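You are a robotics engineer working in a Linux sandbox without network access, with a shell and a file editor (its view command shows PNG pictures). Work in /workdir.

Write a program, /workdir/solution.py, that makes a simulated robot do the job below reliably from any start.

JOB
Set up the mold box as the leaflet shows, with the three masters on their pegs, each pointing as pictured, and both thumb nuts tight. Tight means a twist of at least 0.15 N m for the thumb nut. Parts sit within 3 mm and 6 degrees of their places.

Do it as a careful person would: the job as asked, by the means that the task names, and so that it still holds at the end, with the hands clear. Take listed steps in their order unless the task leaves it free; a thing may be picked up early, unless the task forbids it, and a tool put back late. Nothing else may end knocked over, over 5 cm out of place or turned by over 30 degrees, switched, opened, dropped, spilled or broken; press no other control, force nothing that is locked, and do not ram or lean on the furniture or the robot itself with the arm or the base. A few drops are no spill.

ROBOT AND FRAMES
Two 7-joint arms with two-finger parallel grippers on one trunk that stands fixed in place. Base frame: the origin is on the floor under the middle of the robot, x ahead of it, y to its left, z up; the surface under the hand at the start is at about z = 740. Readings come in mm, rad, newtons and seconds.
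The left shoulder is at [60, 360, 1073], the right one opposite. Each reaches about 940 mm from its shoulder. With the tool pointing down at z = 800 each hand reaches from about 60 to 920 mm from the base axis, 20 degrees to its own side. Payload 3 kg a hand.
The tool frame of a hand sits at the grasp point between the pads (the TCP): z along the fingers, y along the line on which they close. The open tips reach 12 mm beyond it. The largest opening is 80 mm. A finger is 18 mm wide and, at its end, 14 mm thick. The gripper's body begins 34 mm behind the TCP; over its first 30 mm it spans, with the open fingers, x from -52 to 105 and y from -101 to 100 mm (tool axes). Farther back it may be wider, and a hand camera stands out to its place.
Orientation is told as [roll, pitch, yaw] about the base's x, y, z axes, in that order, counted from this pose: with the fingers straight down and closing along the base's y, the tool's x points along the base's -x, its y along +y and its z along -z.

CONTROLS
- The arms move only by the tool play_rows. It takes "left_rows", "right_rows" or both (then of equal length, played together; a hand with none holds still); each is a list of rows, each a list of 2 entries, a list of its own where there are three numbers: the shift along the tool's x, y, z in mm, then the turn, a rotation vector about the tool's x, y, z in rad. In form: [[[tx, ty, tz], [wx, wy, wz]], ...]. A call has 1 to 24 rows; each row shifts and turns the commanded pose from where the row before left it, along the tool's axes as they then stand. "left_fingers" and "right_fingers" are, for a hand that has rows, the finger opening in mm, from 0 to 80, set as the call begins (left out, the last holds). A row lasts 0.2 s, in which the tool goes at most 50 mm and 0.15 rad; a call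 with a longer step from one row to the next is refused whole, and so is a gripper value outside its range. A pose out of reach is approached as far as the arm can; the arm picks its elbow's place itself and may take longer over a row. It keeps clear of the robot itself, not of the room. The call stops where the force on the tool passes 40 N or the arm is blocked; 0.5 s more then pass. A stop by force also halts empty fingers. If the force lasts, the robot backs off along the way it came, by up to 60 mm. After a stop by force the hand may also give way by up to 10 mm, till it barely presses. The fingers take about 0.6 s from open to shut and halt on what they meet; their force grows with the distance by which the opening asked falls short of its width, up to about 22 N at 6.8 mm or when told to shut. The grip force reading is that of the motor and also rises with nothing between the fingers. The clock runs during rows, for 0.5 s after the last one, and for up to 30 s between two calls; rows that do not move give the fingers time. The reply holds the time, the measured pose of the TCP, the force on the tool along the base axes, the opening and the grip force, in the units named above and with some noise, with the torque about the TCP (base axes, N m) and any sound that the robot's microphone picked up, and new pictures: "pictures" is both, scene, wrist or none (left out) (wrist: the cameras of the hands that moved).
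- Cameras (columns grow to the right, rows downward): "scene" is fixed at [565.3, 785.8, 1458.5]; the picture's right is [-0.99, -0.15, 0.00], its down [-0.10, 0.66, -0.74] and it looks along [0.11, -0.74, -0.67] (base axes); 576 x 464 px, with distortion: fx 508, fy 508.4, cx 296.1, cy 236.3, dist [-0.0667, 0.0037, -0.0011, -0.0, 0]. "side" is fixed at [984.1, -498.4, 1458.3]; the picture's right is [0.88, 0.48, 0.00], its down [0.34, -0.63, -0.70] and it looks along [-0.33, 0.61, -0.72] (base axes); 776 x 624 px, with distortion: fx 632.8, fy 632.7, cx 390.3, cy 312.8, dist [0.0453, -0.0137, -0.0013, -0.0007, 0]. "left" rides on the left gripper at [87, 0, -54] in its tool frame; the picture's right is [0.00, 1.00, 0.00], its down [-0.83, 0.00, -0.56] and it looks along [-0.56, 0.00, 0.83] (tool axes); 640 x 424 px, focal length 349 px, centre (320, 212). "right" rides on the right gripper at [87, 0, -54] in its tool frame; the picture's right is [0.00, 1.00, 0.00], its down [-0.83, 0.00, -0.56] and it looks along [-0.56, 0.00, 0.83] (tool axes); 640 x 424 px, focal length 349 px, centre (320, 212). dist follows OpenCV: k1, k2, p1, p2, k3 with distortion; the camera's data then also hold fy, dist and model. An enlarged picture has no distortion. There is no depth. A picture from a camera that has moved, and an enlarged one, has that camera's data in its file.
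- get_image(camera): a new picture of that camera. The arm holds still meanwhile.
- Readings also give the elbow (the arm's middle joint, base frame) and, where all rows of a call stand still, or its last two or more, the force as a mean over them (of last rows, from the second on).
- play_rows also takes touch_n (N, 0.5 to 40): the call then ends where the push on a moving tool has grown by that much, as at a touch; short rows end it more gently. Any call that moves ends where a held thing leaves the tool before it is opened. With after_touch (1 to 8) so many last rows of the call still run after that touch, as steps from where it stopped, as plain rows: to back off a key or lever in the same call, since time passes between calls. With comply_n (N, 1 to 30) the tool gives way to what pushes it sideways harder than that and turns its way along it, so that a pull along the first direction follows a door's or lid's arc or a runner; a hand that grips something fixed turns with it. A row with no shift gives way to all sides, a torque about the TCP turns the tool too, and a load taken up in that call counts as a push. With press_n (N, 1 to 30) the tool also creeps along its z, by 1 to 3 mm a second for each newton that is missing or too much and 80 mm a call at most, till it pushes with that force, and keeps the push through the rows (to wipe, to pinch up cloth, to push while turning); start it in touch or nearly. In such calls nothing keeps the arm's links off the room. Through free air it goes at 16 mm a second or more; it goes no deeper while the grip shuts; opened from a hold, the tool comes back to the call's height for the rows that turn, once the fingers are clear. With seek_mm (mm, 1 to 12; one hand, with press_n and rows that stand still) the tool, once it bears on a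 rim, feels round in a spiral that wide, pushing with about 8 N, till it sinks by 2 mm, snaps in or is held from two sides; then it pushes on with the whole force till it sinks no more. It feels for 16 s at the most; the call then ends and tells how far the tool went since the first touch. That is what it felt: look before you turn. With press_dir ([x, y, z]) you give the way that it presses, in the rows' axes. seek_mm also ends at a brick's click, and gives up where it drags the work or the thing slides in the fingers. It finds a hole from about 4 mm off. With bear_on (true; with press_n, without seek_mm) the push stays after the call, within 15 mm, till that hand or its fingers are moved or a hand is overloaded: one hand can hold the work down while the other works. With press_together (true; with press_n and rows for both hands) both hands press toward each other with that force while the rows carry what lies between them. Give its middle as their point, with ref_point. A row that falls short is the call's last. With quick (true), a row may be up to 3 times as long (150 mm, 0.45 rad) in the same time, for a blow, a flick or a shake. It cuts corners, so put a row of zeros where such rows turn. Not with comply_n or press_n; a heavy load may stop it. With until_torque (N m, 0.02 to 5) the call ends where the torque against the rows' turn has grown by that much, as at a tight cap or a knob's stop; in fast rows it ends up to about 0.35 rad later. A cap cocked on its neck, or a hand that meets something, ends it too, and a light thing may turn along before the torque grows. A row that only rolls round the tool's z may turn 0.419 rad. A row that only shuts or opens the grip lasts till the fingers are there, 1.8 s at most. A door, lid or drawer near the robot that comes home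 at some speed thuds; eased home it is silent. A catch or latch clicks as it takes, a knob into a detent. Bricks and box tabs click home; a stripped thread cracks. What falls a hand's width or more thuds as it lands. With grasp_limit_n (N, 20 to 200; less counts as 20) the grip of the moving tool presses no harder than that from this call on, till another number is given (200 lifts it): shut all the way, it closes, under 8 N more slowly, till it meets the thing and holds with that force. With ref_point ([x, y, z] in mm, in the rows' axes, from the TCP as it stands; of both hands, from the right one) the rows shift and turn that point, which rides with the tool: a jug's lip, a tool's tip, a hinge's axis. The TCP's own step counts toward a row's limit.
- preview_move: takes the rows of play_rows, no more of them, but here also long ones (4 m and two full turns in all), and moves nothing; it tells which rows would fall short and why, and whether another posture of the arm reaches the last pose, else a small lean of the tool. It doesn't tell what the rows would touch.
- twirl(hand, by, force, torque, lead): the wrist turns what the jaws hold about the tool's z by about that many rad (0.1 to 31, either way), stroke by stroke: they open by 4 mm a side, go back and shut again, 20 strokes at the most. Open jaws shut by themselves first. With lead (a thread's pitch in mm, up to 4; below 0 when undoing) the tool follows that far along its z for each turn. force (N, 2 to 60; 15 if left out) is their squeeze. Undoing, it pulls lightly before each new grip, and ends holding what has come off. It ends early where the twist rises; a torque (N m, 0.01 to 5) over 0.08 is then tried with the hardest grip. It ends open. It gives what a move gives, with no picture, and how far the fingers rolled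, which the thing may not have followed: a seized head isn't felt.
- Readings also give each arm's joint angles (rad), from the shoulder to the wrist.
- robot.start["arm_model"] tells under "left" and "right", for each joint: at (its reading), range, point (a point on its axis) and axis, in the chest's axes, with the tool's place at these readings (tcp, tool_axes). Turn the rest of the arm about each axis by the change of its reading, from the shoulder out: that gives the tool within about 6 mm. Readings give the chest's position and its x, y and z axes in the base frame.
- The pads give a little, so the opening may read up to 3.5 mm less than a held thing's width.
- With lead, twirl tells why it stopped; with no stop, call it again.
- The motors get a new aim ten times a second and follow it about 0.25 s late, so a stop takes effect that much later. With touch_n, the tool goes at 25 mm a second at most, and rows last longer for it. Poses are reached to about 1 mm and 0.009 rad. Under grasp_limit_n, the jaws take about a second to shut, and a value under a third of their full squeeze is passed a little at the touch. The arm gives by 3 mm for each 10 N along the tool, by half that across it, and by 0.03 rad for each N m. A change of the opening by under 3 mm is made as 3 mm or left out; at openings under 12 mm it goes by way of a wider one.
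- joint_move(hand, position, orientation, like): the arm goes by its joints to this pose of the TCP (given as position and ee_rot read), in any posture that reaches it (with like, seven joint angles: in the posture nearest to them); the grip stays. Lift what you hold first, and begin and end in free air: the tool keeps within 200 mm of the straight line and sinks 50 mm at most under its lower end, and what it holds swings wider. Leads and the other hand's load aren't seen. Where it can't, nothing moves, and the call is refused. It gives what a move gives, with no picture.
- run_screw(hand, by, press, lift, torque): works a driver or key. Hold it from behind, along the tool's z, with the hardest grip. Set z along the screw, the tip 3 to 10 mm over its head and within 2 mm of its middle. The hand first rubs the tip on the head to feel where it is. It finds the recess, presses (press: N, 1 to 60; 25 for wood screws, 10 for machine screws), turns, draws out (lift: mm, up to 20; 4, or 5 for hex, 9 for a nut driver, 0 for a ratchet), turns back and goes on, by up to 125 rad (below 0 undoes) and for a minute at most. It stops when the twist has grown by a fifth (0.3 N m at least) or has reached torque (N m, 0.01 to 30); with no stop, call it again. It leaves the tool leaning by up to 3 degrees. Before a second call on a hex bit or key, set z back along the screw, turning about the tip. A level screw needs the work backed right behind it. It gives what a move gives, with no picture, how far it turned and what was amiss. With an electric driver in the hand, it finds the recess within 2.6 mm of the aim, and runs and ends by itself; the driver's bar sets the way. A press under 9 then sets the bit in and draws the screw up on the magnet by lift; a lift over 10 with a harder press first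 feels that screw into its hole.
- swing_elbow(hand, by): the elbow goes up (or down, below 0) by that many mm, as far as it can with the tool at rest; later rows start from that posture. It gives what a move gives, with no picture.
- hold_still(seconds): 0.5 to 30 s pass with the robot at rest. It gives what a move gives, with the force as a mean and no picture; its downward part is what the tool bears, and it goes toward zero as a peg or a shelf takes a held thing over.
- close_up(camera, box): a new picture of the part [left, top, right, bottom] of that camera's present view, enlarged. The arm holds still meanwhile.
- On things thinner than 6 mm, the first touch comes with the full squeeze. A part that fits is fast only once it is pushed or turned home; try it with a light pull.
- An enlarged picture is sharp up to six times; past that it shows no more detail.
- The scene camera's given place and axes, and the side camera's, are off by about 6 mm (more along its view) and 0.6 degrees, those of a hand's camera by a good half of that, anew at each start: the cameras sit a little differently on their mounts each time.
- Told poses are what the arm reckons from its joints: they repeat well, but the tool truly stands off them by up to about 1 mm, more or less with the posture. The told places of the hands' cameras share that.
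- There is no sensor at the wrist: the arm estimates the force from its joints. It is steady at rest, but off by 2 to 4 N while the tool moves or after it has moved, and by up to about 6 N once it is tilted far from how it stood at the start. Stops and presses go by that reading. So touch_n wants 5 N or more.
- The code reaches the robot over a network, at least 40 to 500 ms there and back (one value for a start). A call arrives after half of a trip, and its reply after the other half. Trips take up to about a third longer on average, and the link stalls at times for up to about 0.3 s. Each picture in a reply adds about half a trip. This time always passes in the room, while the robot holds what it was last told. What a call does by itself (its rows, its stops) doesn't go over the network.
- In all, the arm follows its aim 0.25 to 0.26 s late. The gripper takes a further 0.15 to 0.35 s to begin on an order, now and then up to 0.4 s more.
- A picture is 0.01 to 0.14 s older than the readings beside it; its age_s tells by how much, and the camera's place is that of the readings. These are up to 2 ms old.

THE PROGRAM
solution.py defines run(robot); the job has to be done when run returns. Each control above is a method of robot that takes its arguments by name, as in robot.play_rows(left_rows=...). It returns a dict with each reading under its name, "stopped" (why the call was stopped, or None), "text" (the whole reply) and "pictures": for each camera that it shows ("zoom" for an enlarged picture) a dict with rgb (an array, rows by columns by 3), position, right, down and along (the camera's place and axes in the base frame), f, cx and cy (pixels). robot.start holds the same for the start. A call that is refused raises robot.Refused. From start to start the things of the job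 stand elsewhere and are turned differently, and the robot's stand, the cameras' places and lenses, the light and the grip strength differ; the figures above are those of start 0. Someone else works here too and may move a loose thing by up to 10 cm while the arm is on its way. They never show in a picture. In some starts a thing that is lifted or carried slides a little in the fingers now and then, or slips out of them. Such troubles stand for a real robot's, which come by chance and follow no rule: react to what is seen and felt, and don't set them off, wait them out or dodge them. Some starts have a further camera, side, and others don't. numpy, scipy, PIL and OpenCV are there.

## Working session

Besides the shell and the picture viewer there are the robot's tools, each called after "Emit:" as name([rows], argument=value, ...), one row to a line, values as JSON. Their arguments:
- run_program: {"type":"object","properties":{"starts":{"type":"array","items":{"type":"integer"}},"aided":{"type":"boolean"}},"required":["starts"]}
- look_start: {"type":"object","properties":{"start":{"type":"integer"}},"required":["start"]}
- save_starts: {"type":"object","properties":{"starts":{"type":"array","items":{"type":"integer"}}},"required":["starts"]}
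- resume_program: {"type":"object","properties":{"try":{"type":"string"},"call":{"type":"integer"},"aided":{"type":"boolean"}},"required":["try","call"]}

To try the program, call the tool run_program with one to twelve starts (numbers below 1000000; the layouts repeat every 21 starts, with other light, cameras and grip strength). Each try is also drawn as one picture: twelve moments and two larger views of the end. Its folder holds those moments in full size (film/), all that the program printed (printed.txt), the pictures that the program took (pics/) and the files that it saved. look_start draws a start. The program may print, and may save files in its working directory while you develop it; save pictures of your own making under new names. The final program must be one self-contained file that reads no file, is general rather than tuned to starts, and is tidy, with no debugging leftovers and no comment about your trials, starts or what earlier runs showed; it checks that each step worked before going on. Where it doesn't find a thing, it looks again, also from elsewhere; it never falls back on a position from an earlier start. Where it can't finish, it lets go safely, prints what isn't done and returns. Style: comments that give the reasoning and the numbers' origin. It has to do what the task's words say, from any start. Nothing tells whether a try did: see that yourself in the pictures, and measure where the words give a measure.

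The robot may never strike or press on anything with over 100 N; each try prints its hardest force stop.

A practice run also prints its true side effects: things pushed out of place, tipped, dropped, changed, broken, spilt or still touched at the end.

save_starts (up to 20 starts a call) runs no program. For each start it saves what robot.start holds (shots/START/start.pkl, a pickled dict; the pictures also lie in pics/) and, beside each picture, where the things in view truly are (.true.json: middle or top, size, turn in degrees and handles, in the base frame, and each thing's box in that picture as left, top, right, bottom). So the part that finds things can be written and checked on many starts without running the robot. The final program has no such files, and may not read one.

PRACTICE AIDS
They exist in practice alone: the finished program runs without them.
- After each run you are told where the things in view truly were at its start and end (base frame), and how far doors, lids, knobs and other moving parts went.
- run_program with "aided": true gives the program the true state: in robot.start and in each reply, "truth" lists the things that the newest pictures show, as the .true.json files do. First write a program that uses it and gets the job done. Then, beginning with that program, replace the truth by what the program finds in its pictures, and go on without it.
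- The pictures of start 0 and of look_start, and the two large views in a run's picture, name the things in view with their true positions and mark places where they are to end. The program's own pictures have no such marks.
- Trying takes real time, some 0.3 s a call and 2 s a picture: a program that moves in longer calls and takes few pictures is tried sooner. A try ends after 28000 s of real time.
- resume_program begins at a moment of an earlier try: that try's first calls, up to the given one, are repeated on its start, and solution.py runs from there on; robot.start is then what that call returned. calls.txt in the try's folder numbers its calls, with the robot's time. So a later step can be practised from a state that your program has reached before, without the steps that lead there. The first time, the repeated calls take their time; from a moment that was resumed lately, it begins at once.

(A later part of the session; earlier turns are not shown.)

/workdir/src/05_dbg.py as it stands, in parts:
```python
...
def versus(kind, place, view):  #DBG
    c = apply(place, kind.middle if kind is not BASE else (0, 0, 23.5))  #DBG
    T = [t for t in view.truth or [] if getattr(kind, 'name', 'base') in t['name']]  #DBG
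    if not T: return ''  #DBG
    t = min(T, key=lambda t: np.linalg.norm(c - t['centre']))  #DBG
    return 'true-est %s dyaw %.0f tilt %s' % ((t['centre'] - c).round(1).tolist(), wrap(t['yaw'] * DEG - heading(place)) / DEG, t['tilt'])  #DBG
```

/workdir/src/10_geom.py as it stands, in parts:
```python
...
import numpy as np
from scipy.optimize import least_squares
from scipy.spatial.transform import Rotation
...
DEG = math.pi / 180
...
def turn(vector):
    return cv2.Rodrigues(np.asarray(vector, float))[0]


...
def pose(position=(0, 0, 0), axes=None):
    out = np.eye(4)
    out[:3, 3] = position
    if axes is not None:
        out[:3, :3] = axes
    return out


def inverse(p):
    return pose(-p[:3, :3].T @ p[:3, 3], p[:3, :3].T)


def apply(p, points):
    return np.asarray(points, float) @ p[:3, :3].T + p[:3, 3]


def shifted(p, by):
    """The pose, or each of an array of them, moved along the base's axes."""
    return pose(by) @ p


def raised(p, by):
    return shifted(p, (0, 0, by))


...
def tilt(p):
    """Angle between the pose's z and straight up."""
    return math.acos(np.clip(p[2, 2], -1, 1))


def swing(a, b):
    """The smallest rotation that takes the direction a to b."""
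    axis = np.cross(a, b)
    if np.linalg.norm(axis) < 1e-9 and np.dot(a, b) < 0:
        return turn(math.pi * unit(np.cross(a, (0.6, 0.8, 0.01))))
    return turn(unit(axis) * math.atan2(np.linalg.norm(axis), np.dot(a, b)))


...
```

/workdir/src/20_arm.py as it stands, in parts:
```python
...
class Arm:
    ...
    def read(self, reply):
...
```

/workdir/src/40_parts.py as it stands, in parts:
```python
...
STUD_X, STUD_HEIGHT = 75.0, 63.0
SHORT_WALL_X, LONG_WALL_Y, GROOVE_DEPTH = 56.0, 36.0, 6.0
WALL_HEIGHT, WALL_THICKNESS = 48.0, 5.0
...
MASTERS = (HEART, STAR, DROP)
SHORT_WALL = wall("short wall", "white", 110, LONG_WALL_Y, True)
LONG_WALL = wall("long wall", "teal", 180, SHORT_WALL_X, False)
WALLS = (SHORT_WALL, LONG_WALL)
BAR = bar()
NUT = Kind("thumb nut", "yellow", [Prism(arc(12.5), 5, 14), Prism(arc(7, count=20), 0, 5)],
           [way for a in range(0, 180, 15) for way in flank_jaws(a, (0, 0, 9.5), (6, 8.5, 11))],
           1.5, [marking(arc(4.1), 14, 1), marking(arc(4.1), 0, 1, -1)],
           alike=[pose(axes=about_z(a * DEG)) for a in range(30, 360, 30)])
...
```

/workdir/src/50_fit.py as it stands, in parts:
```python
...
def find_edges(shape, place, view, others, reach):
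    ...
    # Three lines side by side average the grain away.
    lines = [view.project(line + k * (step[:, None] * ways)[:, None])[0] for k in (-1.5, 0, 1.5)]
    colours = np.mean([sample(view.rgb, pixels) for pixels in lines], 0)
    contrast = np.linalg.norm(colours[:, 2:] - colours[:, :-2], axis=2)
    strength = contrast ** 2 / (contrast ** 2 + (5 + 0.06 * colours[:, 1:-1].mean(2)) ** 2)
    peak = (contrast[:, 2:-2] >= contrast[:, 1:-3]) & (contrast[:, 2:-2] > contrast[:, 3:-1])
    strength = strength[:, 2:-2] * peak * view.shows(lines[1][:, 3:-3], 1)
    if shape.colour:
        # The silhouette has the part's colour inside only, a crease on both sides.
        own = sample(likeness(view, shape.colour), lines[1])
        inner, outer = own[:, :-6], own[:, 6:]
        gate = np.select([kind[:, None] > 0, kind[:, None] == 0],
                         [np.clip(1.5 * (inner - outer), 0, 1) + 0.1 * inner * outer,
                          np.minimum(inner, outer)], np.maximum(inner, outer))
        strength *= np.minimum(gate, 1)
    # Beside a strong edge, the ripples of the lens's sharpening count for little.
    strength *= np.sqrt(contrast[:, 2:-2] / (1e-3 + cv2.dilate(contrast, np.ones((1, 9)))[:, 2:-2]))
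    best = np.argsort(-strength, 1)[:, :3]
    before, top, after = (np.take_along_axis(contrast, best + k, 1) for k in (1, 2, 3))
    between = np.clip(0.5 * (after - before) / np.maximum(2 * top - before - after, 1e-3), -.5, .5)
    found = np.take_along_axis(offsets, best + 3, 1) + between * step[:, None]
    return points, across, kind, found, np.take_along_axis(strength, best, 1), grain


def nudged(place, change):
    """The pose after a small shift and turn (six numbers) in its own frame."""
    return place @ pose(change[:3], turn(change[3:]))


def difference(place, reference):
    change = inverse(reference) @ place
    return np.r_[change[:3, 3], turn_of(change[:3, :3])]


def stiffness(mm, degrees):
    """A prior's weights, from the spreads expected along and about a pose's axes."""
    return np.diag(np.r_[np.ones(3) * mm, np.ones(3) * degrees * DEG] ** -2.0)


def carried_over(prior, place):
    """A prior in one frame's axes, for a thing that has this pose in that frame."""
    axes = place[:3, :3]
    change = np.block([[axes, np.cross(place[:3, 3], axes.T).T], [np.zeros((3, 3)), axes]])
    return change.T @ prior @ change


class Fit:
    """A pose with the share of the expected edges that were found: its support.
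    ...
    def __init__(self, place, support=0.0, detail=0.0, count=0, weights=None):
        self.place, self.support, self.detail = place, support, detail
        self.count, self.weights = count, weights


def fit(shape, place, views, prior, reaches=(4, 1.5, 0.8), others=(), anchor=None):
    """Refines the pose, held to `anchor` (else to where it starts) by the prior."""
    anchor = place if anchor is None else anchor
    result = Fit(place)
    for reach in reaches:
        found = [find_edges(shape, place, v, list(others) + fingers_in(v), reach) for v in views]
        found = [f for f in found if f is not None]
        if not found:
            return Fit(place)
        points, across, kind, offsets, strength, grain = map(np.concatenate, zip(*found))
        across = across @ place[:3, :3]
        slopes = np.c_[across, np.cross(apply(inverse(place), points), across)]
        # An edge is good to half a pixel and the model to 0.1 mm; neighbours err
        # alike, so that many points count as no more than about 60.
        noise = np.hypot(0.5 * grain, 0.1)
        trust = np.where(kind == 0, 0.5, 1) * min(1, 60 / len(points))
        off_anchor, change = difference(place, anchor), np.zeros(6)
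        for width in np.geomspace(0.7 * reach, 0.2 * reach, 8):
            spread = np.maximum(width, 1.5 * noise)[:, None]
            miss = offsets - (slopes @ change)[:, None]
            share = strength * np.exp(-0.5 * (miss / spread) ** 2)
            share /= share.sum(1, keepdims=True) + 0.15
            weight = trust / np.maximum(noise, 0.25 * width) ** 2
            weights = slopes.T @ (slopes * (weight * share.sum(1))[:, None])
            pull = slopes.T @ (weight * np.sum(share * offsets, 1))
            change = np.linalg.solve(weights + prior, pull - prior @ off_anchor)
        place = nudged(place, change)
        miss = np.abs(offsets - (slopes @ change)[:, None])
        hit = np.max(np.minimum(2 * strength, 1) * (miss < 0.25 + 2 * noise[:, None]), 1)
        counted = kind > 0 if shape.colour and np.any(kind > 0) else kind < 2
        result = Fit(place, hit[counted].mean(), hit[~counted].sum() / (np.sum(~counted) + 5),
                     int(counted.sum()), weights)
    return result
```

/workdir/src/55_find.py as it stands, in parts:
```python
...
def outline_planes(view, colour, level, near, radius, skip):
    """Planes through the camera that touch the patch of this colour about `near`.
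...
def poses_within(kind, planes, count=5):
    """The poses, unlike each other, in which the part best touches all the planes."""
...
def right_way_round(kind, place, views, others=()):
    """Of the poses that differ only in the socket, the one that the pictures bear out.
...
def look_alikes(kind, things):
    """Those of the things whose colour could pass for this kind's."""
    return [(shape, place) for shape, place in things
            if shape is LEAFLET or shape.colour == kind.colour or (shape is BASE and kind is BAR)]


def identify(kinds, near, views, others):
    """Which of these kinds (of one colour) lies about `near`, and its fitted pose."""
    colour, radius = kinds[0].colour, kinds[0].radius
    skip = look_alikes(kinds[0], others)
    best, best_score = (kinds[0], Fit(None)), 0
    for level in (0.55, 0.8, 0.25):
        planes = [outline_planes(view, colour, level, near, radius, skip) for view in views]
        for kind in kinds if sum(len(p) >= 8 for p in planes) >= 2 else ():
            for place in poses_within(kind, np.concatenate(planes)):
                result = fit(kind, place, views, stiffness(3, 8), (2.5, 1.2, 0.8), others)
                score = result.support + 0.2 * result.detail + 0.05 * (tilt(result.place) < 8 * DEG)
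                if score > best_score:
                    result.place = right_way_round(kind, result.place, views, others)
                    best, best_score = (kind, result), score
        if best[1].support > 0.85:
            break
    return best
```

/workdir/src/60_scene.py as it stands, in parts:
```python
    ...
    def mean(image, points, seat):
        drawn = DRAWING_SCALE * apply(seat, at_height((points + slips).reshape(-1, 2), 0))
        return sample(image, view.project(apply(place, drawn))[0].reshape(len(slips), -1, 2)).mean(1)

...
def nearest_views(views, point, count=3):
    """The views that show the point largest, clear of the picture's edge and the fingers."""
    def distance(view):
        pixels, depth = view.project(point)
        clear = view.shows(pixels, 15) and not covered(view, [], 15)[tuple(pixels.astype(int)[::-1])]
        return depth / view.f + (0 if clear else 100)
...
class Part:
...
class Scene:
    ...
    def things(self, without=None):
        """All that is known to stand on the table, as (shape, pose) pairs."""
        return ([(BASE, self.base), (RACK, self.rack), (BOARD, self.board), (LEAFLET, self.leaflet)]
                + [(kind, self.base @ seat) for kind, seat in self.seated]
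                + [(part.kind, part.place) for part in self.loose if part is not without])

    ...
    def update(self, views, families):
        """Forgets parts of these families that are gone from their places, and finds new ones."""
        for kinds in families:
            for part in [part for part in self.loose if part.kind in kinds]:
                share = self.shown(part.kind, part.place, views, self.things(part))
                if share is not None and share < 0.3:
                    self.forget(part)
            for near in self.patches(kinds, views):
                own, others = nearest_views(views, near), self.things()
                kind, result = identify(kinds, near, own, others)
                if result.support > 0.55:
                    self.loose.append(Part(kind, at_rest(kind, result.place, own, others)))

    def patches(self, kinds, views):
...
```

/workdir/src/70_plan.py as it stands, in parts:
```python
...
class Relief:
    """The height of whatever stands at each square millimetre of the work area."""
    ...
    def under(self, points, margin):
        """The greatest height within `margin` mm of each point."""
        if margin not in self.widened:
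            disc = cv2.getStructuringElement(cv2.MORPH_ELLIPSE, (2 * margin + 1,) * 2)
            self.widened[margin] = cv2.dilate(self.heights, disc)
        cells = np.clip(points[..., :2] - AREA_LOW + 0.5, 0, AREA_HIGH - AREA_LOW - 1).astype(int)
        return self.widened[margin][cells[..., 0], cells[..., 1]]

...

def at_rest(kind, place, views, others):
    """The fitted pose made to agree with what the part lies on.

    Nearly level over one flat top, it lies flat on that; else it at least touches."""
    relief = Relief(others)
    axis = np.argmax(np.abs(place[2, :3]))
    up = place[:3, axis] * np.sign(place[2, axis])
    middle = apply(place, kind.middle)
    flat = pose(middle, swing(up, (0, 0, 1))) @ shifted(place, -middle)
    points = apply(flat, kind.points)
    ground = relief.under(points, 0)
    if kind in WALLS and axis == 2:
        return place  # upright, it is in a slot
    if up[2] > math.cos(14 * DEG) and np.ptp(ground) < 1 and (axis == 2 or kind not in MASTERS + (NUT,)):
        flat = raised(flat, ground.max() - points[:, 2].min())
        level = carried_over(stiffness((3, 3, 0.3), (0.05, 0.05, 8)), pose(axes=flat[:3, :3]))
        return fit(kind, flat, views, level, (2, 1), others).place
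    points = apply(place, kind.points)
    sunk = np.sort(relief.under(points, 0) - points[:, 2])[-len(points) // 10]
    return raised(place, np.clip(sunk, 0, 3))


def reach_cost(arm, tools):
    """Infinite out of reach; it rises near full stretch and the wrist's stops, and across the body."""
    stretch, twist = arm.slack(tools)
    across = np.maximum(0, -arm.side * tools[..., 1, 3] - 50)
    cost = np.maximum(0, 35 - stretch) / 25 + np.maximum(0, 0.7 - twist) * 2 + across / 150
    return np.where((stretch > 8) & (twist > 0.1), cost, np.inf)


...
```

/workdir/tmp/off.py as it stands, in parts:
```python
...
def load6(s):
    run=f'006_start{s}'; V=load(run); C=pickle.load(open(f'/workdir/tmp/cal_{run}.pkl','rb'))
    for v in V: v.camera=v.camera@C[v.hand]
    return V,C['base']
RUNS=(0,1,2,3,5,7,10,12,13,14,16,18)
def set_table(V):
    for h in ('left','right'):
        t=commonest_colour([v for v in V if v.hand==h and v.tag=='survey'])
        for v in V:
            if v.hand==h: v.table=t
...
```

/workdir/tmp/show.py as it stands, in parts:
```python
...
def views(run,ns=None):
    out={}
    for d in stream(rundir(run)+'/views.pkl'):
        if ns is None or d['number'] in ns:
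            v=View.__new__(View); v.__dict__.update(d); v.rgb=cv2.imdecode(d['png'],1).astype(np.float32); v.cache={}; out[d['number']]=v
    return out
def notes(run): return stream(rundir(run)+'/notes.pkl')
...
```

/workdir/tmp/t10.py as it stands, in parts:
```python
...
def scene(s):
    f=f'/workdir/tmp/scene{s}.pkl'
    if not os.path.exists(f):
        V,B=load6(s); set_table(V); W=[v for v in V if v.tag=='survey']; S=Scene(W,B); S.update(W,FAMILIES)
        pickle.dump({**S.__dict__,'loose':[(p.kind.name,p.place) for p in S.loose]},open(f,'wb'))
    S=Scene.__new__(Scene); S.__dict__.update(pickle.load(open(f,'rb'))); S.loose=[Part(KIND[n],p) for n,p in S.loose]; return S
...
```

View /workdir/tmp/m1.png

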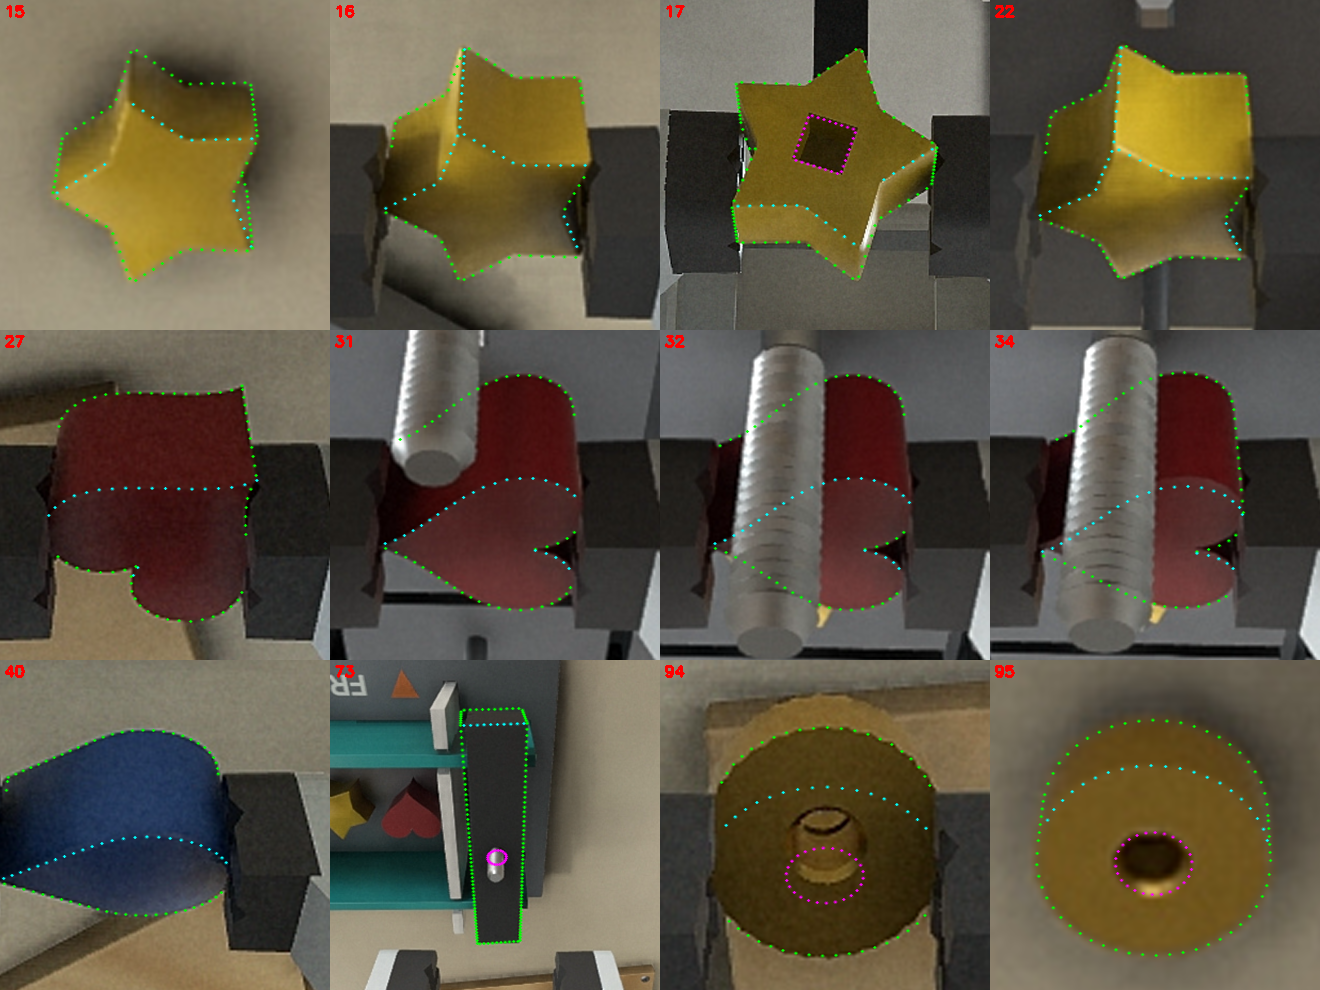

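```bash
cd /workdir; export OMP_NUM_THREADS=1 OPENBLAS_NUM_THREADS=1; python - <<'E'
p='src/50_fit.py'; s=open(p).read()
s=s.replace('''        # The silhouette has the part's colour inside only, a crease on both sides.
''','''        # The silhouette has the part's colour inside only, a crease on both sides.
        # Sheen washes the colour out, so an edge without it still counts a little.
''')
s=s.replace('''[np.clip(1.5 * (inner - outer), 0, 1) + 0.1 * inner * outer,
''','''[np.clip(1.5 * (inner - outer), 0, 1),
''').replace("        strength *= np.minimum(gate, 1)\n","        strength *= 0.25 + 0.75 * gate\n")
old=s[s.index("        slopes = np.c_[across, np.cross(apply"):s.index("        hit = np.max(")]
new='''        # A seventh unknown lets the silhouette be some 0.2 mm too wide or narrow all round,
        # as blur and sheen make it; else that would be taken for distance.
        slopes = np.c_[across, np.cross(apply(inverse(place), points), across), kind > 0]
        held = block_diag(prior, 0.2 ** -2)
        # An edge is good to half a pixel and the model to 0.1 mm; neighbours err
        # alike, so that many points count as no more than about 60.
        noise = np.hypot(0.5 * grain, 0.1)
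        trust = np.where(kind == 0, 0.5, 1) * min(1, 60 / len(points))
        off_anchor, change = np.r_[difference(place, anchor), 0], np.zeros(7)
        for width in np.geomspace(0.7 * reach, 0.2 * reach, 8):
            spread = np.maximum(width, 1.5 * noise)[:, None]
            miss = offsets - (slopes @ change)[:, None]
            share = strength * np.exp(-0.5 * (miss / spread) ** 2)
            share /= share.sum(1, keepdims=True) + 0.15
            weight = trust / np.maximum(noise, 0.25 * width) ** 2
            weights = slopes.T @ (slopes * (weight * share.sum(1))[:, None])
            pull = slopes.T @ (weight * np.sum(share * offsets, 1))
            change = np.linalg.solve(weights + held, pull - held @ off_anchor)
        place = nudged(place, change)
        miss = np.abs(offsets - (slopes[:, :6] @ change[:6])[:, None])
'''
s=s.replace(old,new).replace("int(counted.sum()), weights)","int(counted.sum()), weights[:6, :6])").replace("turn(change[3:]))\n\n\ndef difference","turn(change[3:6]))\n\n\ndef difference")
s=s.replace('''        self.count, self.weights = count, weights
''','''        self.count, self.weights = count, weights

    @property
    def score(self):
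        return self.support + 0.4 * self.detail
''')
open(p,'w').write(s)
p='src/10_geom.py'; s=open(p).read()
s=s.replace("from scipy.optimize","from scipy.linalg import block_diag\nfrom scipy.optimize")
open(p,'w').write(s)
p='src/40_parts.py'; s=open(p).read()
s=s.replace("GROOVE_DEPTH = 56.0, 36.0, 6.0","GROOVE_DEPTH = 56.0, 36.0, 8.0")
open(p,'w').write(s)

p='src/70_plan.py'; s=open(p).read()
old=s[s.index("def at_rest("):s.index("def reach_cost(")]
new='''def at_rest(kind, result, views, relief, others):
    """The fit made to agree with what the part lies on.

    Nearly level over one flat top, it lies flat on that. Else it has at least to touch
    something, and a pose that floats or is sunk in loses support.
    """
    place = result.place
    axis = np.argmax(np.abs(place[2, :3]))
    up = place[:3, axis] * np.sign(place[2, axis])
    if kind in WALLS and axis == 2:
        return result  # upright, it is in a slot
    middle = apply(place, kind.middle)
    flat = pose(middle, swing(up, (0, 0, 1))) @ shifted(place, -middle)
    points = apply(flat, kind.points)
    ground = relief.under(points, 0)
    if up[2] > math.cos(14 * DEG) and np.ptp(ground) < 1 and (axis == 2 or kind in WALLS + (BAR,)):
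        flat = raised(flat, ground.max() - points[:, 2].min())
        level = carried_over(stiffness((3, 3, 0.3), (0.05, 0.05, 8)), pose(axes=flat[:3, :3]))
        return fit(kind, flat, views, level, (2, 1), others)
    points = apply(place, kind.points)
    sunk = np.percentile(relief.under(points, 0) - points[:, 2], 90)
    afloat = np.min(points[:, 2] - relief.under(points, 2))
    return Fit(raised(place, np.clip(sunk, 0, 2)),
               result.support - 0.04 * np.clip(max(sunk, afloat) - 1.5, 0, 5), result.detail, result.count)


'''
s=s.replace(old,new); open(p,'w').write(s)

p='src/55_find.py'; s=open(p).read()
old=s[s.index("def identify("):]
new='''def overturned(kind, place):
    """The pose in which the part's bulk is where it is, but the other way up."""
    height = {NUT: 19, BAR: 9.5, SHORT_WALL: WALL_HEIGHT, LONG_WALL: WALL_HEIGHT}[kind]
    return place @ pose((0, 0, height), turn((math.pi, 0, 0)))


def identify(kinds, near, views, others, guess=None):
    """Which of these kinds (of one colour) lies about `near`, and its fitted pose."""
    colour, radius = kinds[0].colour, kinds[0].radius
    skip, relief = look_alikes(kinds[0], others), Relief(others)
    found = [(kinds[0], Fit(guess))]

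    def attempt(kind, start, reaches=(2.5, 1.2, 0.8)):
        result = fit(kind, start, views, stiffness(3, 8), reaches, others)
        found.append((kind, at_rest(kind, result, views, relief, others)))
        found.sort(key=lambda item: -item[1].score)
        return result.place

    if guess is not None:
        attempt(kinds[0], guess, (4, 2, 1))
    for level in (0.55, 0.8, 0.25):
        if found[0][1].support > 0.9:
            break
        planes = [outline_planes(view, colour, level, near, radius, skip) for view in views]
        for kind in kinds if sum(len(p) >= 8 for p in planes) >= 2 else ():
            for start in poses_within(kind, np.concatenate(planes)):
                attempt(kind, start)
    kind, best = found[0]
    if best.support > 0 and kind in MASTERS:
        best.place = right_way_round(kind, best.place, views, others)
    elif best.support > 0:
        for height in (0, -5, 5) if kind is NUT else (0,):
            attempt(kind, raised(overturned(kind, best.place), height))
    return found[0]


'''
s=s.replace(old,new); open(p,'w').write(s)
p='src/60_scene.py'; s=open(p).read()
s=s.replace('''                own, others = nearest_views(views, near), self.things()
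                kind, result = identify(kinds, near, own, others)
                if result.support > 0.55:
                    self.loose.append(Part(kind, at_rest(kind, result.place, own, others)))
''','''                kind, result = identify(kinds, near, nearest_views(views, near), self.things())
                if result.support > 0.55:
                    self.loose.append(Part(kind, result.place))
''')
open(p,'w').write(s)
E
cat > tmp/t15.py <<'E'
# identify on close pairs (runs 006) + flipped nut views + in-hand views of run 007
__name__='x'
exec(open('/workdir/tmp/t10.py').read()); exec(open('/workdir/tmp/show.py').read().split("KIND={")[0].split('exec(')[0]+"def stream"+open('/workdir/tmp/show.py').read().split("def stream")[1])
import collections
st=collections.defaultdict(list)
for s in RUNS:
    S=scene(s); V,B=load6(s); set_table(V)
    for p in S.loose[4:]:
        C=[v for v in V if v.tag=='close' and np.linalg.norm(np.array(v.truth['centre'])-p.middle)<12]; t=C[0].truth
        k,r=identify((p.kind,),p.middle,C,S.things(p))
        e=np.linalg.norm(apply(r.place,k.middle)-t['centre']); dt=tilt(r.place)/DEG-t['tilt']
        st[k.name].append((r.support,r.detail,e))
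        if e>2 or abs(dt)>4 or r.support<.8: print(s,k.name,f'{r.support:.2f} {r.detail:.2f} e{e:.1f} dt{dt:.0f}',t['tilt'])
for k,a in st.items(): print(k,np.min(a,0),np.mean(a,0))
V=views('007_start6'); N=notes('007_start6')
for a,b in ((101,102),(104,105),(95,96),(86,87)):
    P=[d['place'] for d in N if d['number']==b and d['tag']=='locate'][0]
    k,r=identify((NUT,),apply(P,NUT.middle),[V[a],V[b]],[],P); print(a,f'{r.support:.2f} {r.detail:.2f}',tilt(r.place)/DEG,versus(NUT,r.place,V[b]))
E
python tmp/t15.py
```

```text
import 1.7586681842803955 {'heart': 1440, 'star': 1200, 'drop': 1440, 'short wall': 1824, 'long wall': 2100, 'clamp bar': 2388, 'thumb nut': 4320} 715
0 star 0.85 0.78 e2.2 dt0 0
2 star 0.92 0.47 e3.1 dt0 0
3 drop 0.80 0.76 e1.5 dt-1 24
3 star 0.89 0.79 e2.2 dt0 0
10 star 0.90 0.79 e2.9 dt0 0
13 star 0.89 0.80 e2.2 dt0 0
14 star 0.92 0.76 e2.5 dt0 0
18 star 0.91 0.81 e3.3 dt0 0
heart [0.864 0.482 0.219] [0.938 0.69  1.036]
drop [0.798 0.639 0.129] [0.948 0.791 0.92 ]
star [0.852 0.466 0.587] [0.914 0.757 1.904]
thumb nut [0.838 0.53  0.296] [0.96  0.748 0.856]
clamp bar [0.858 0.619 0.406] [0.946 0.848 1.047]
101 0.78 0.89 179.9966059670019 true-est [-0.0, 0.6, 0.4] dyaw -37 tilt 180
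104 0.85 0.81 179.99849428866062 true-est [-0.2, -0.3, 0.2] dyaw -107 tilt 180
95 0.94 0.83 0.002489652555217601 true-est [-0.7, 0.4, 0.3] dyaw 21 tilt 0
86 0.40 0.22 0.0004902824434173701 true-est [-1.1, 1.7, 7.7] dyaw 6 tilt 0
```

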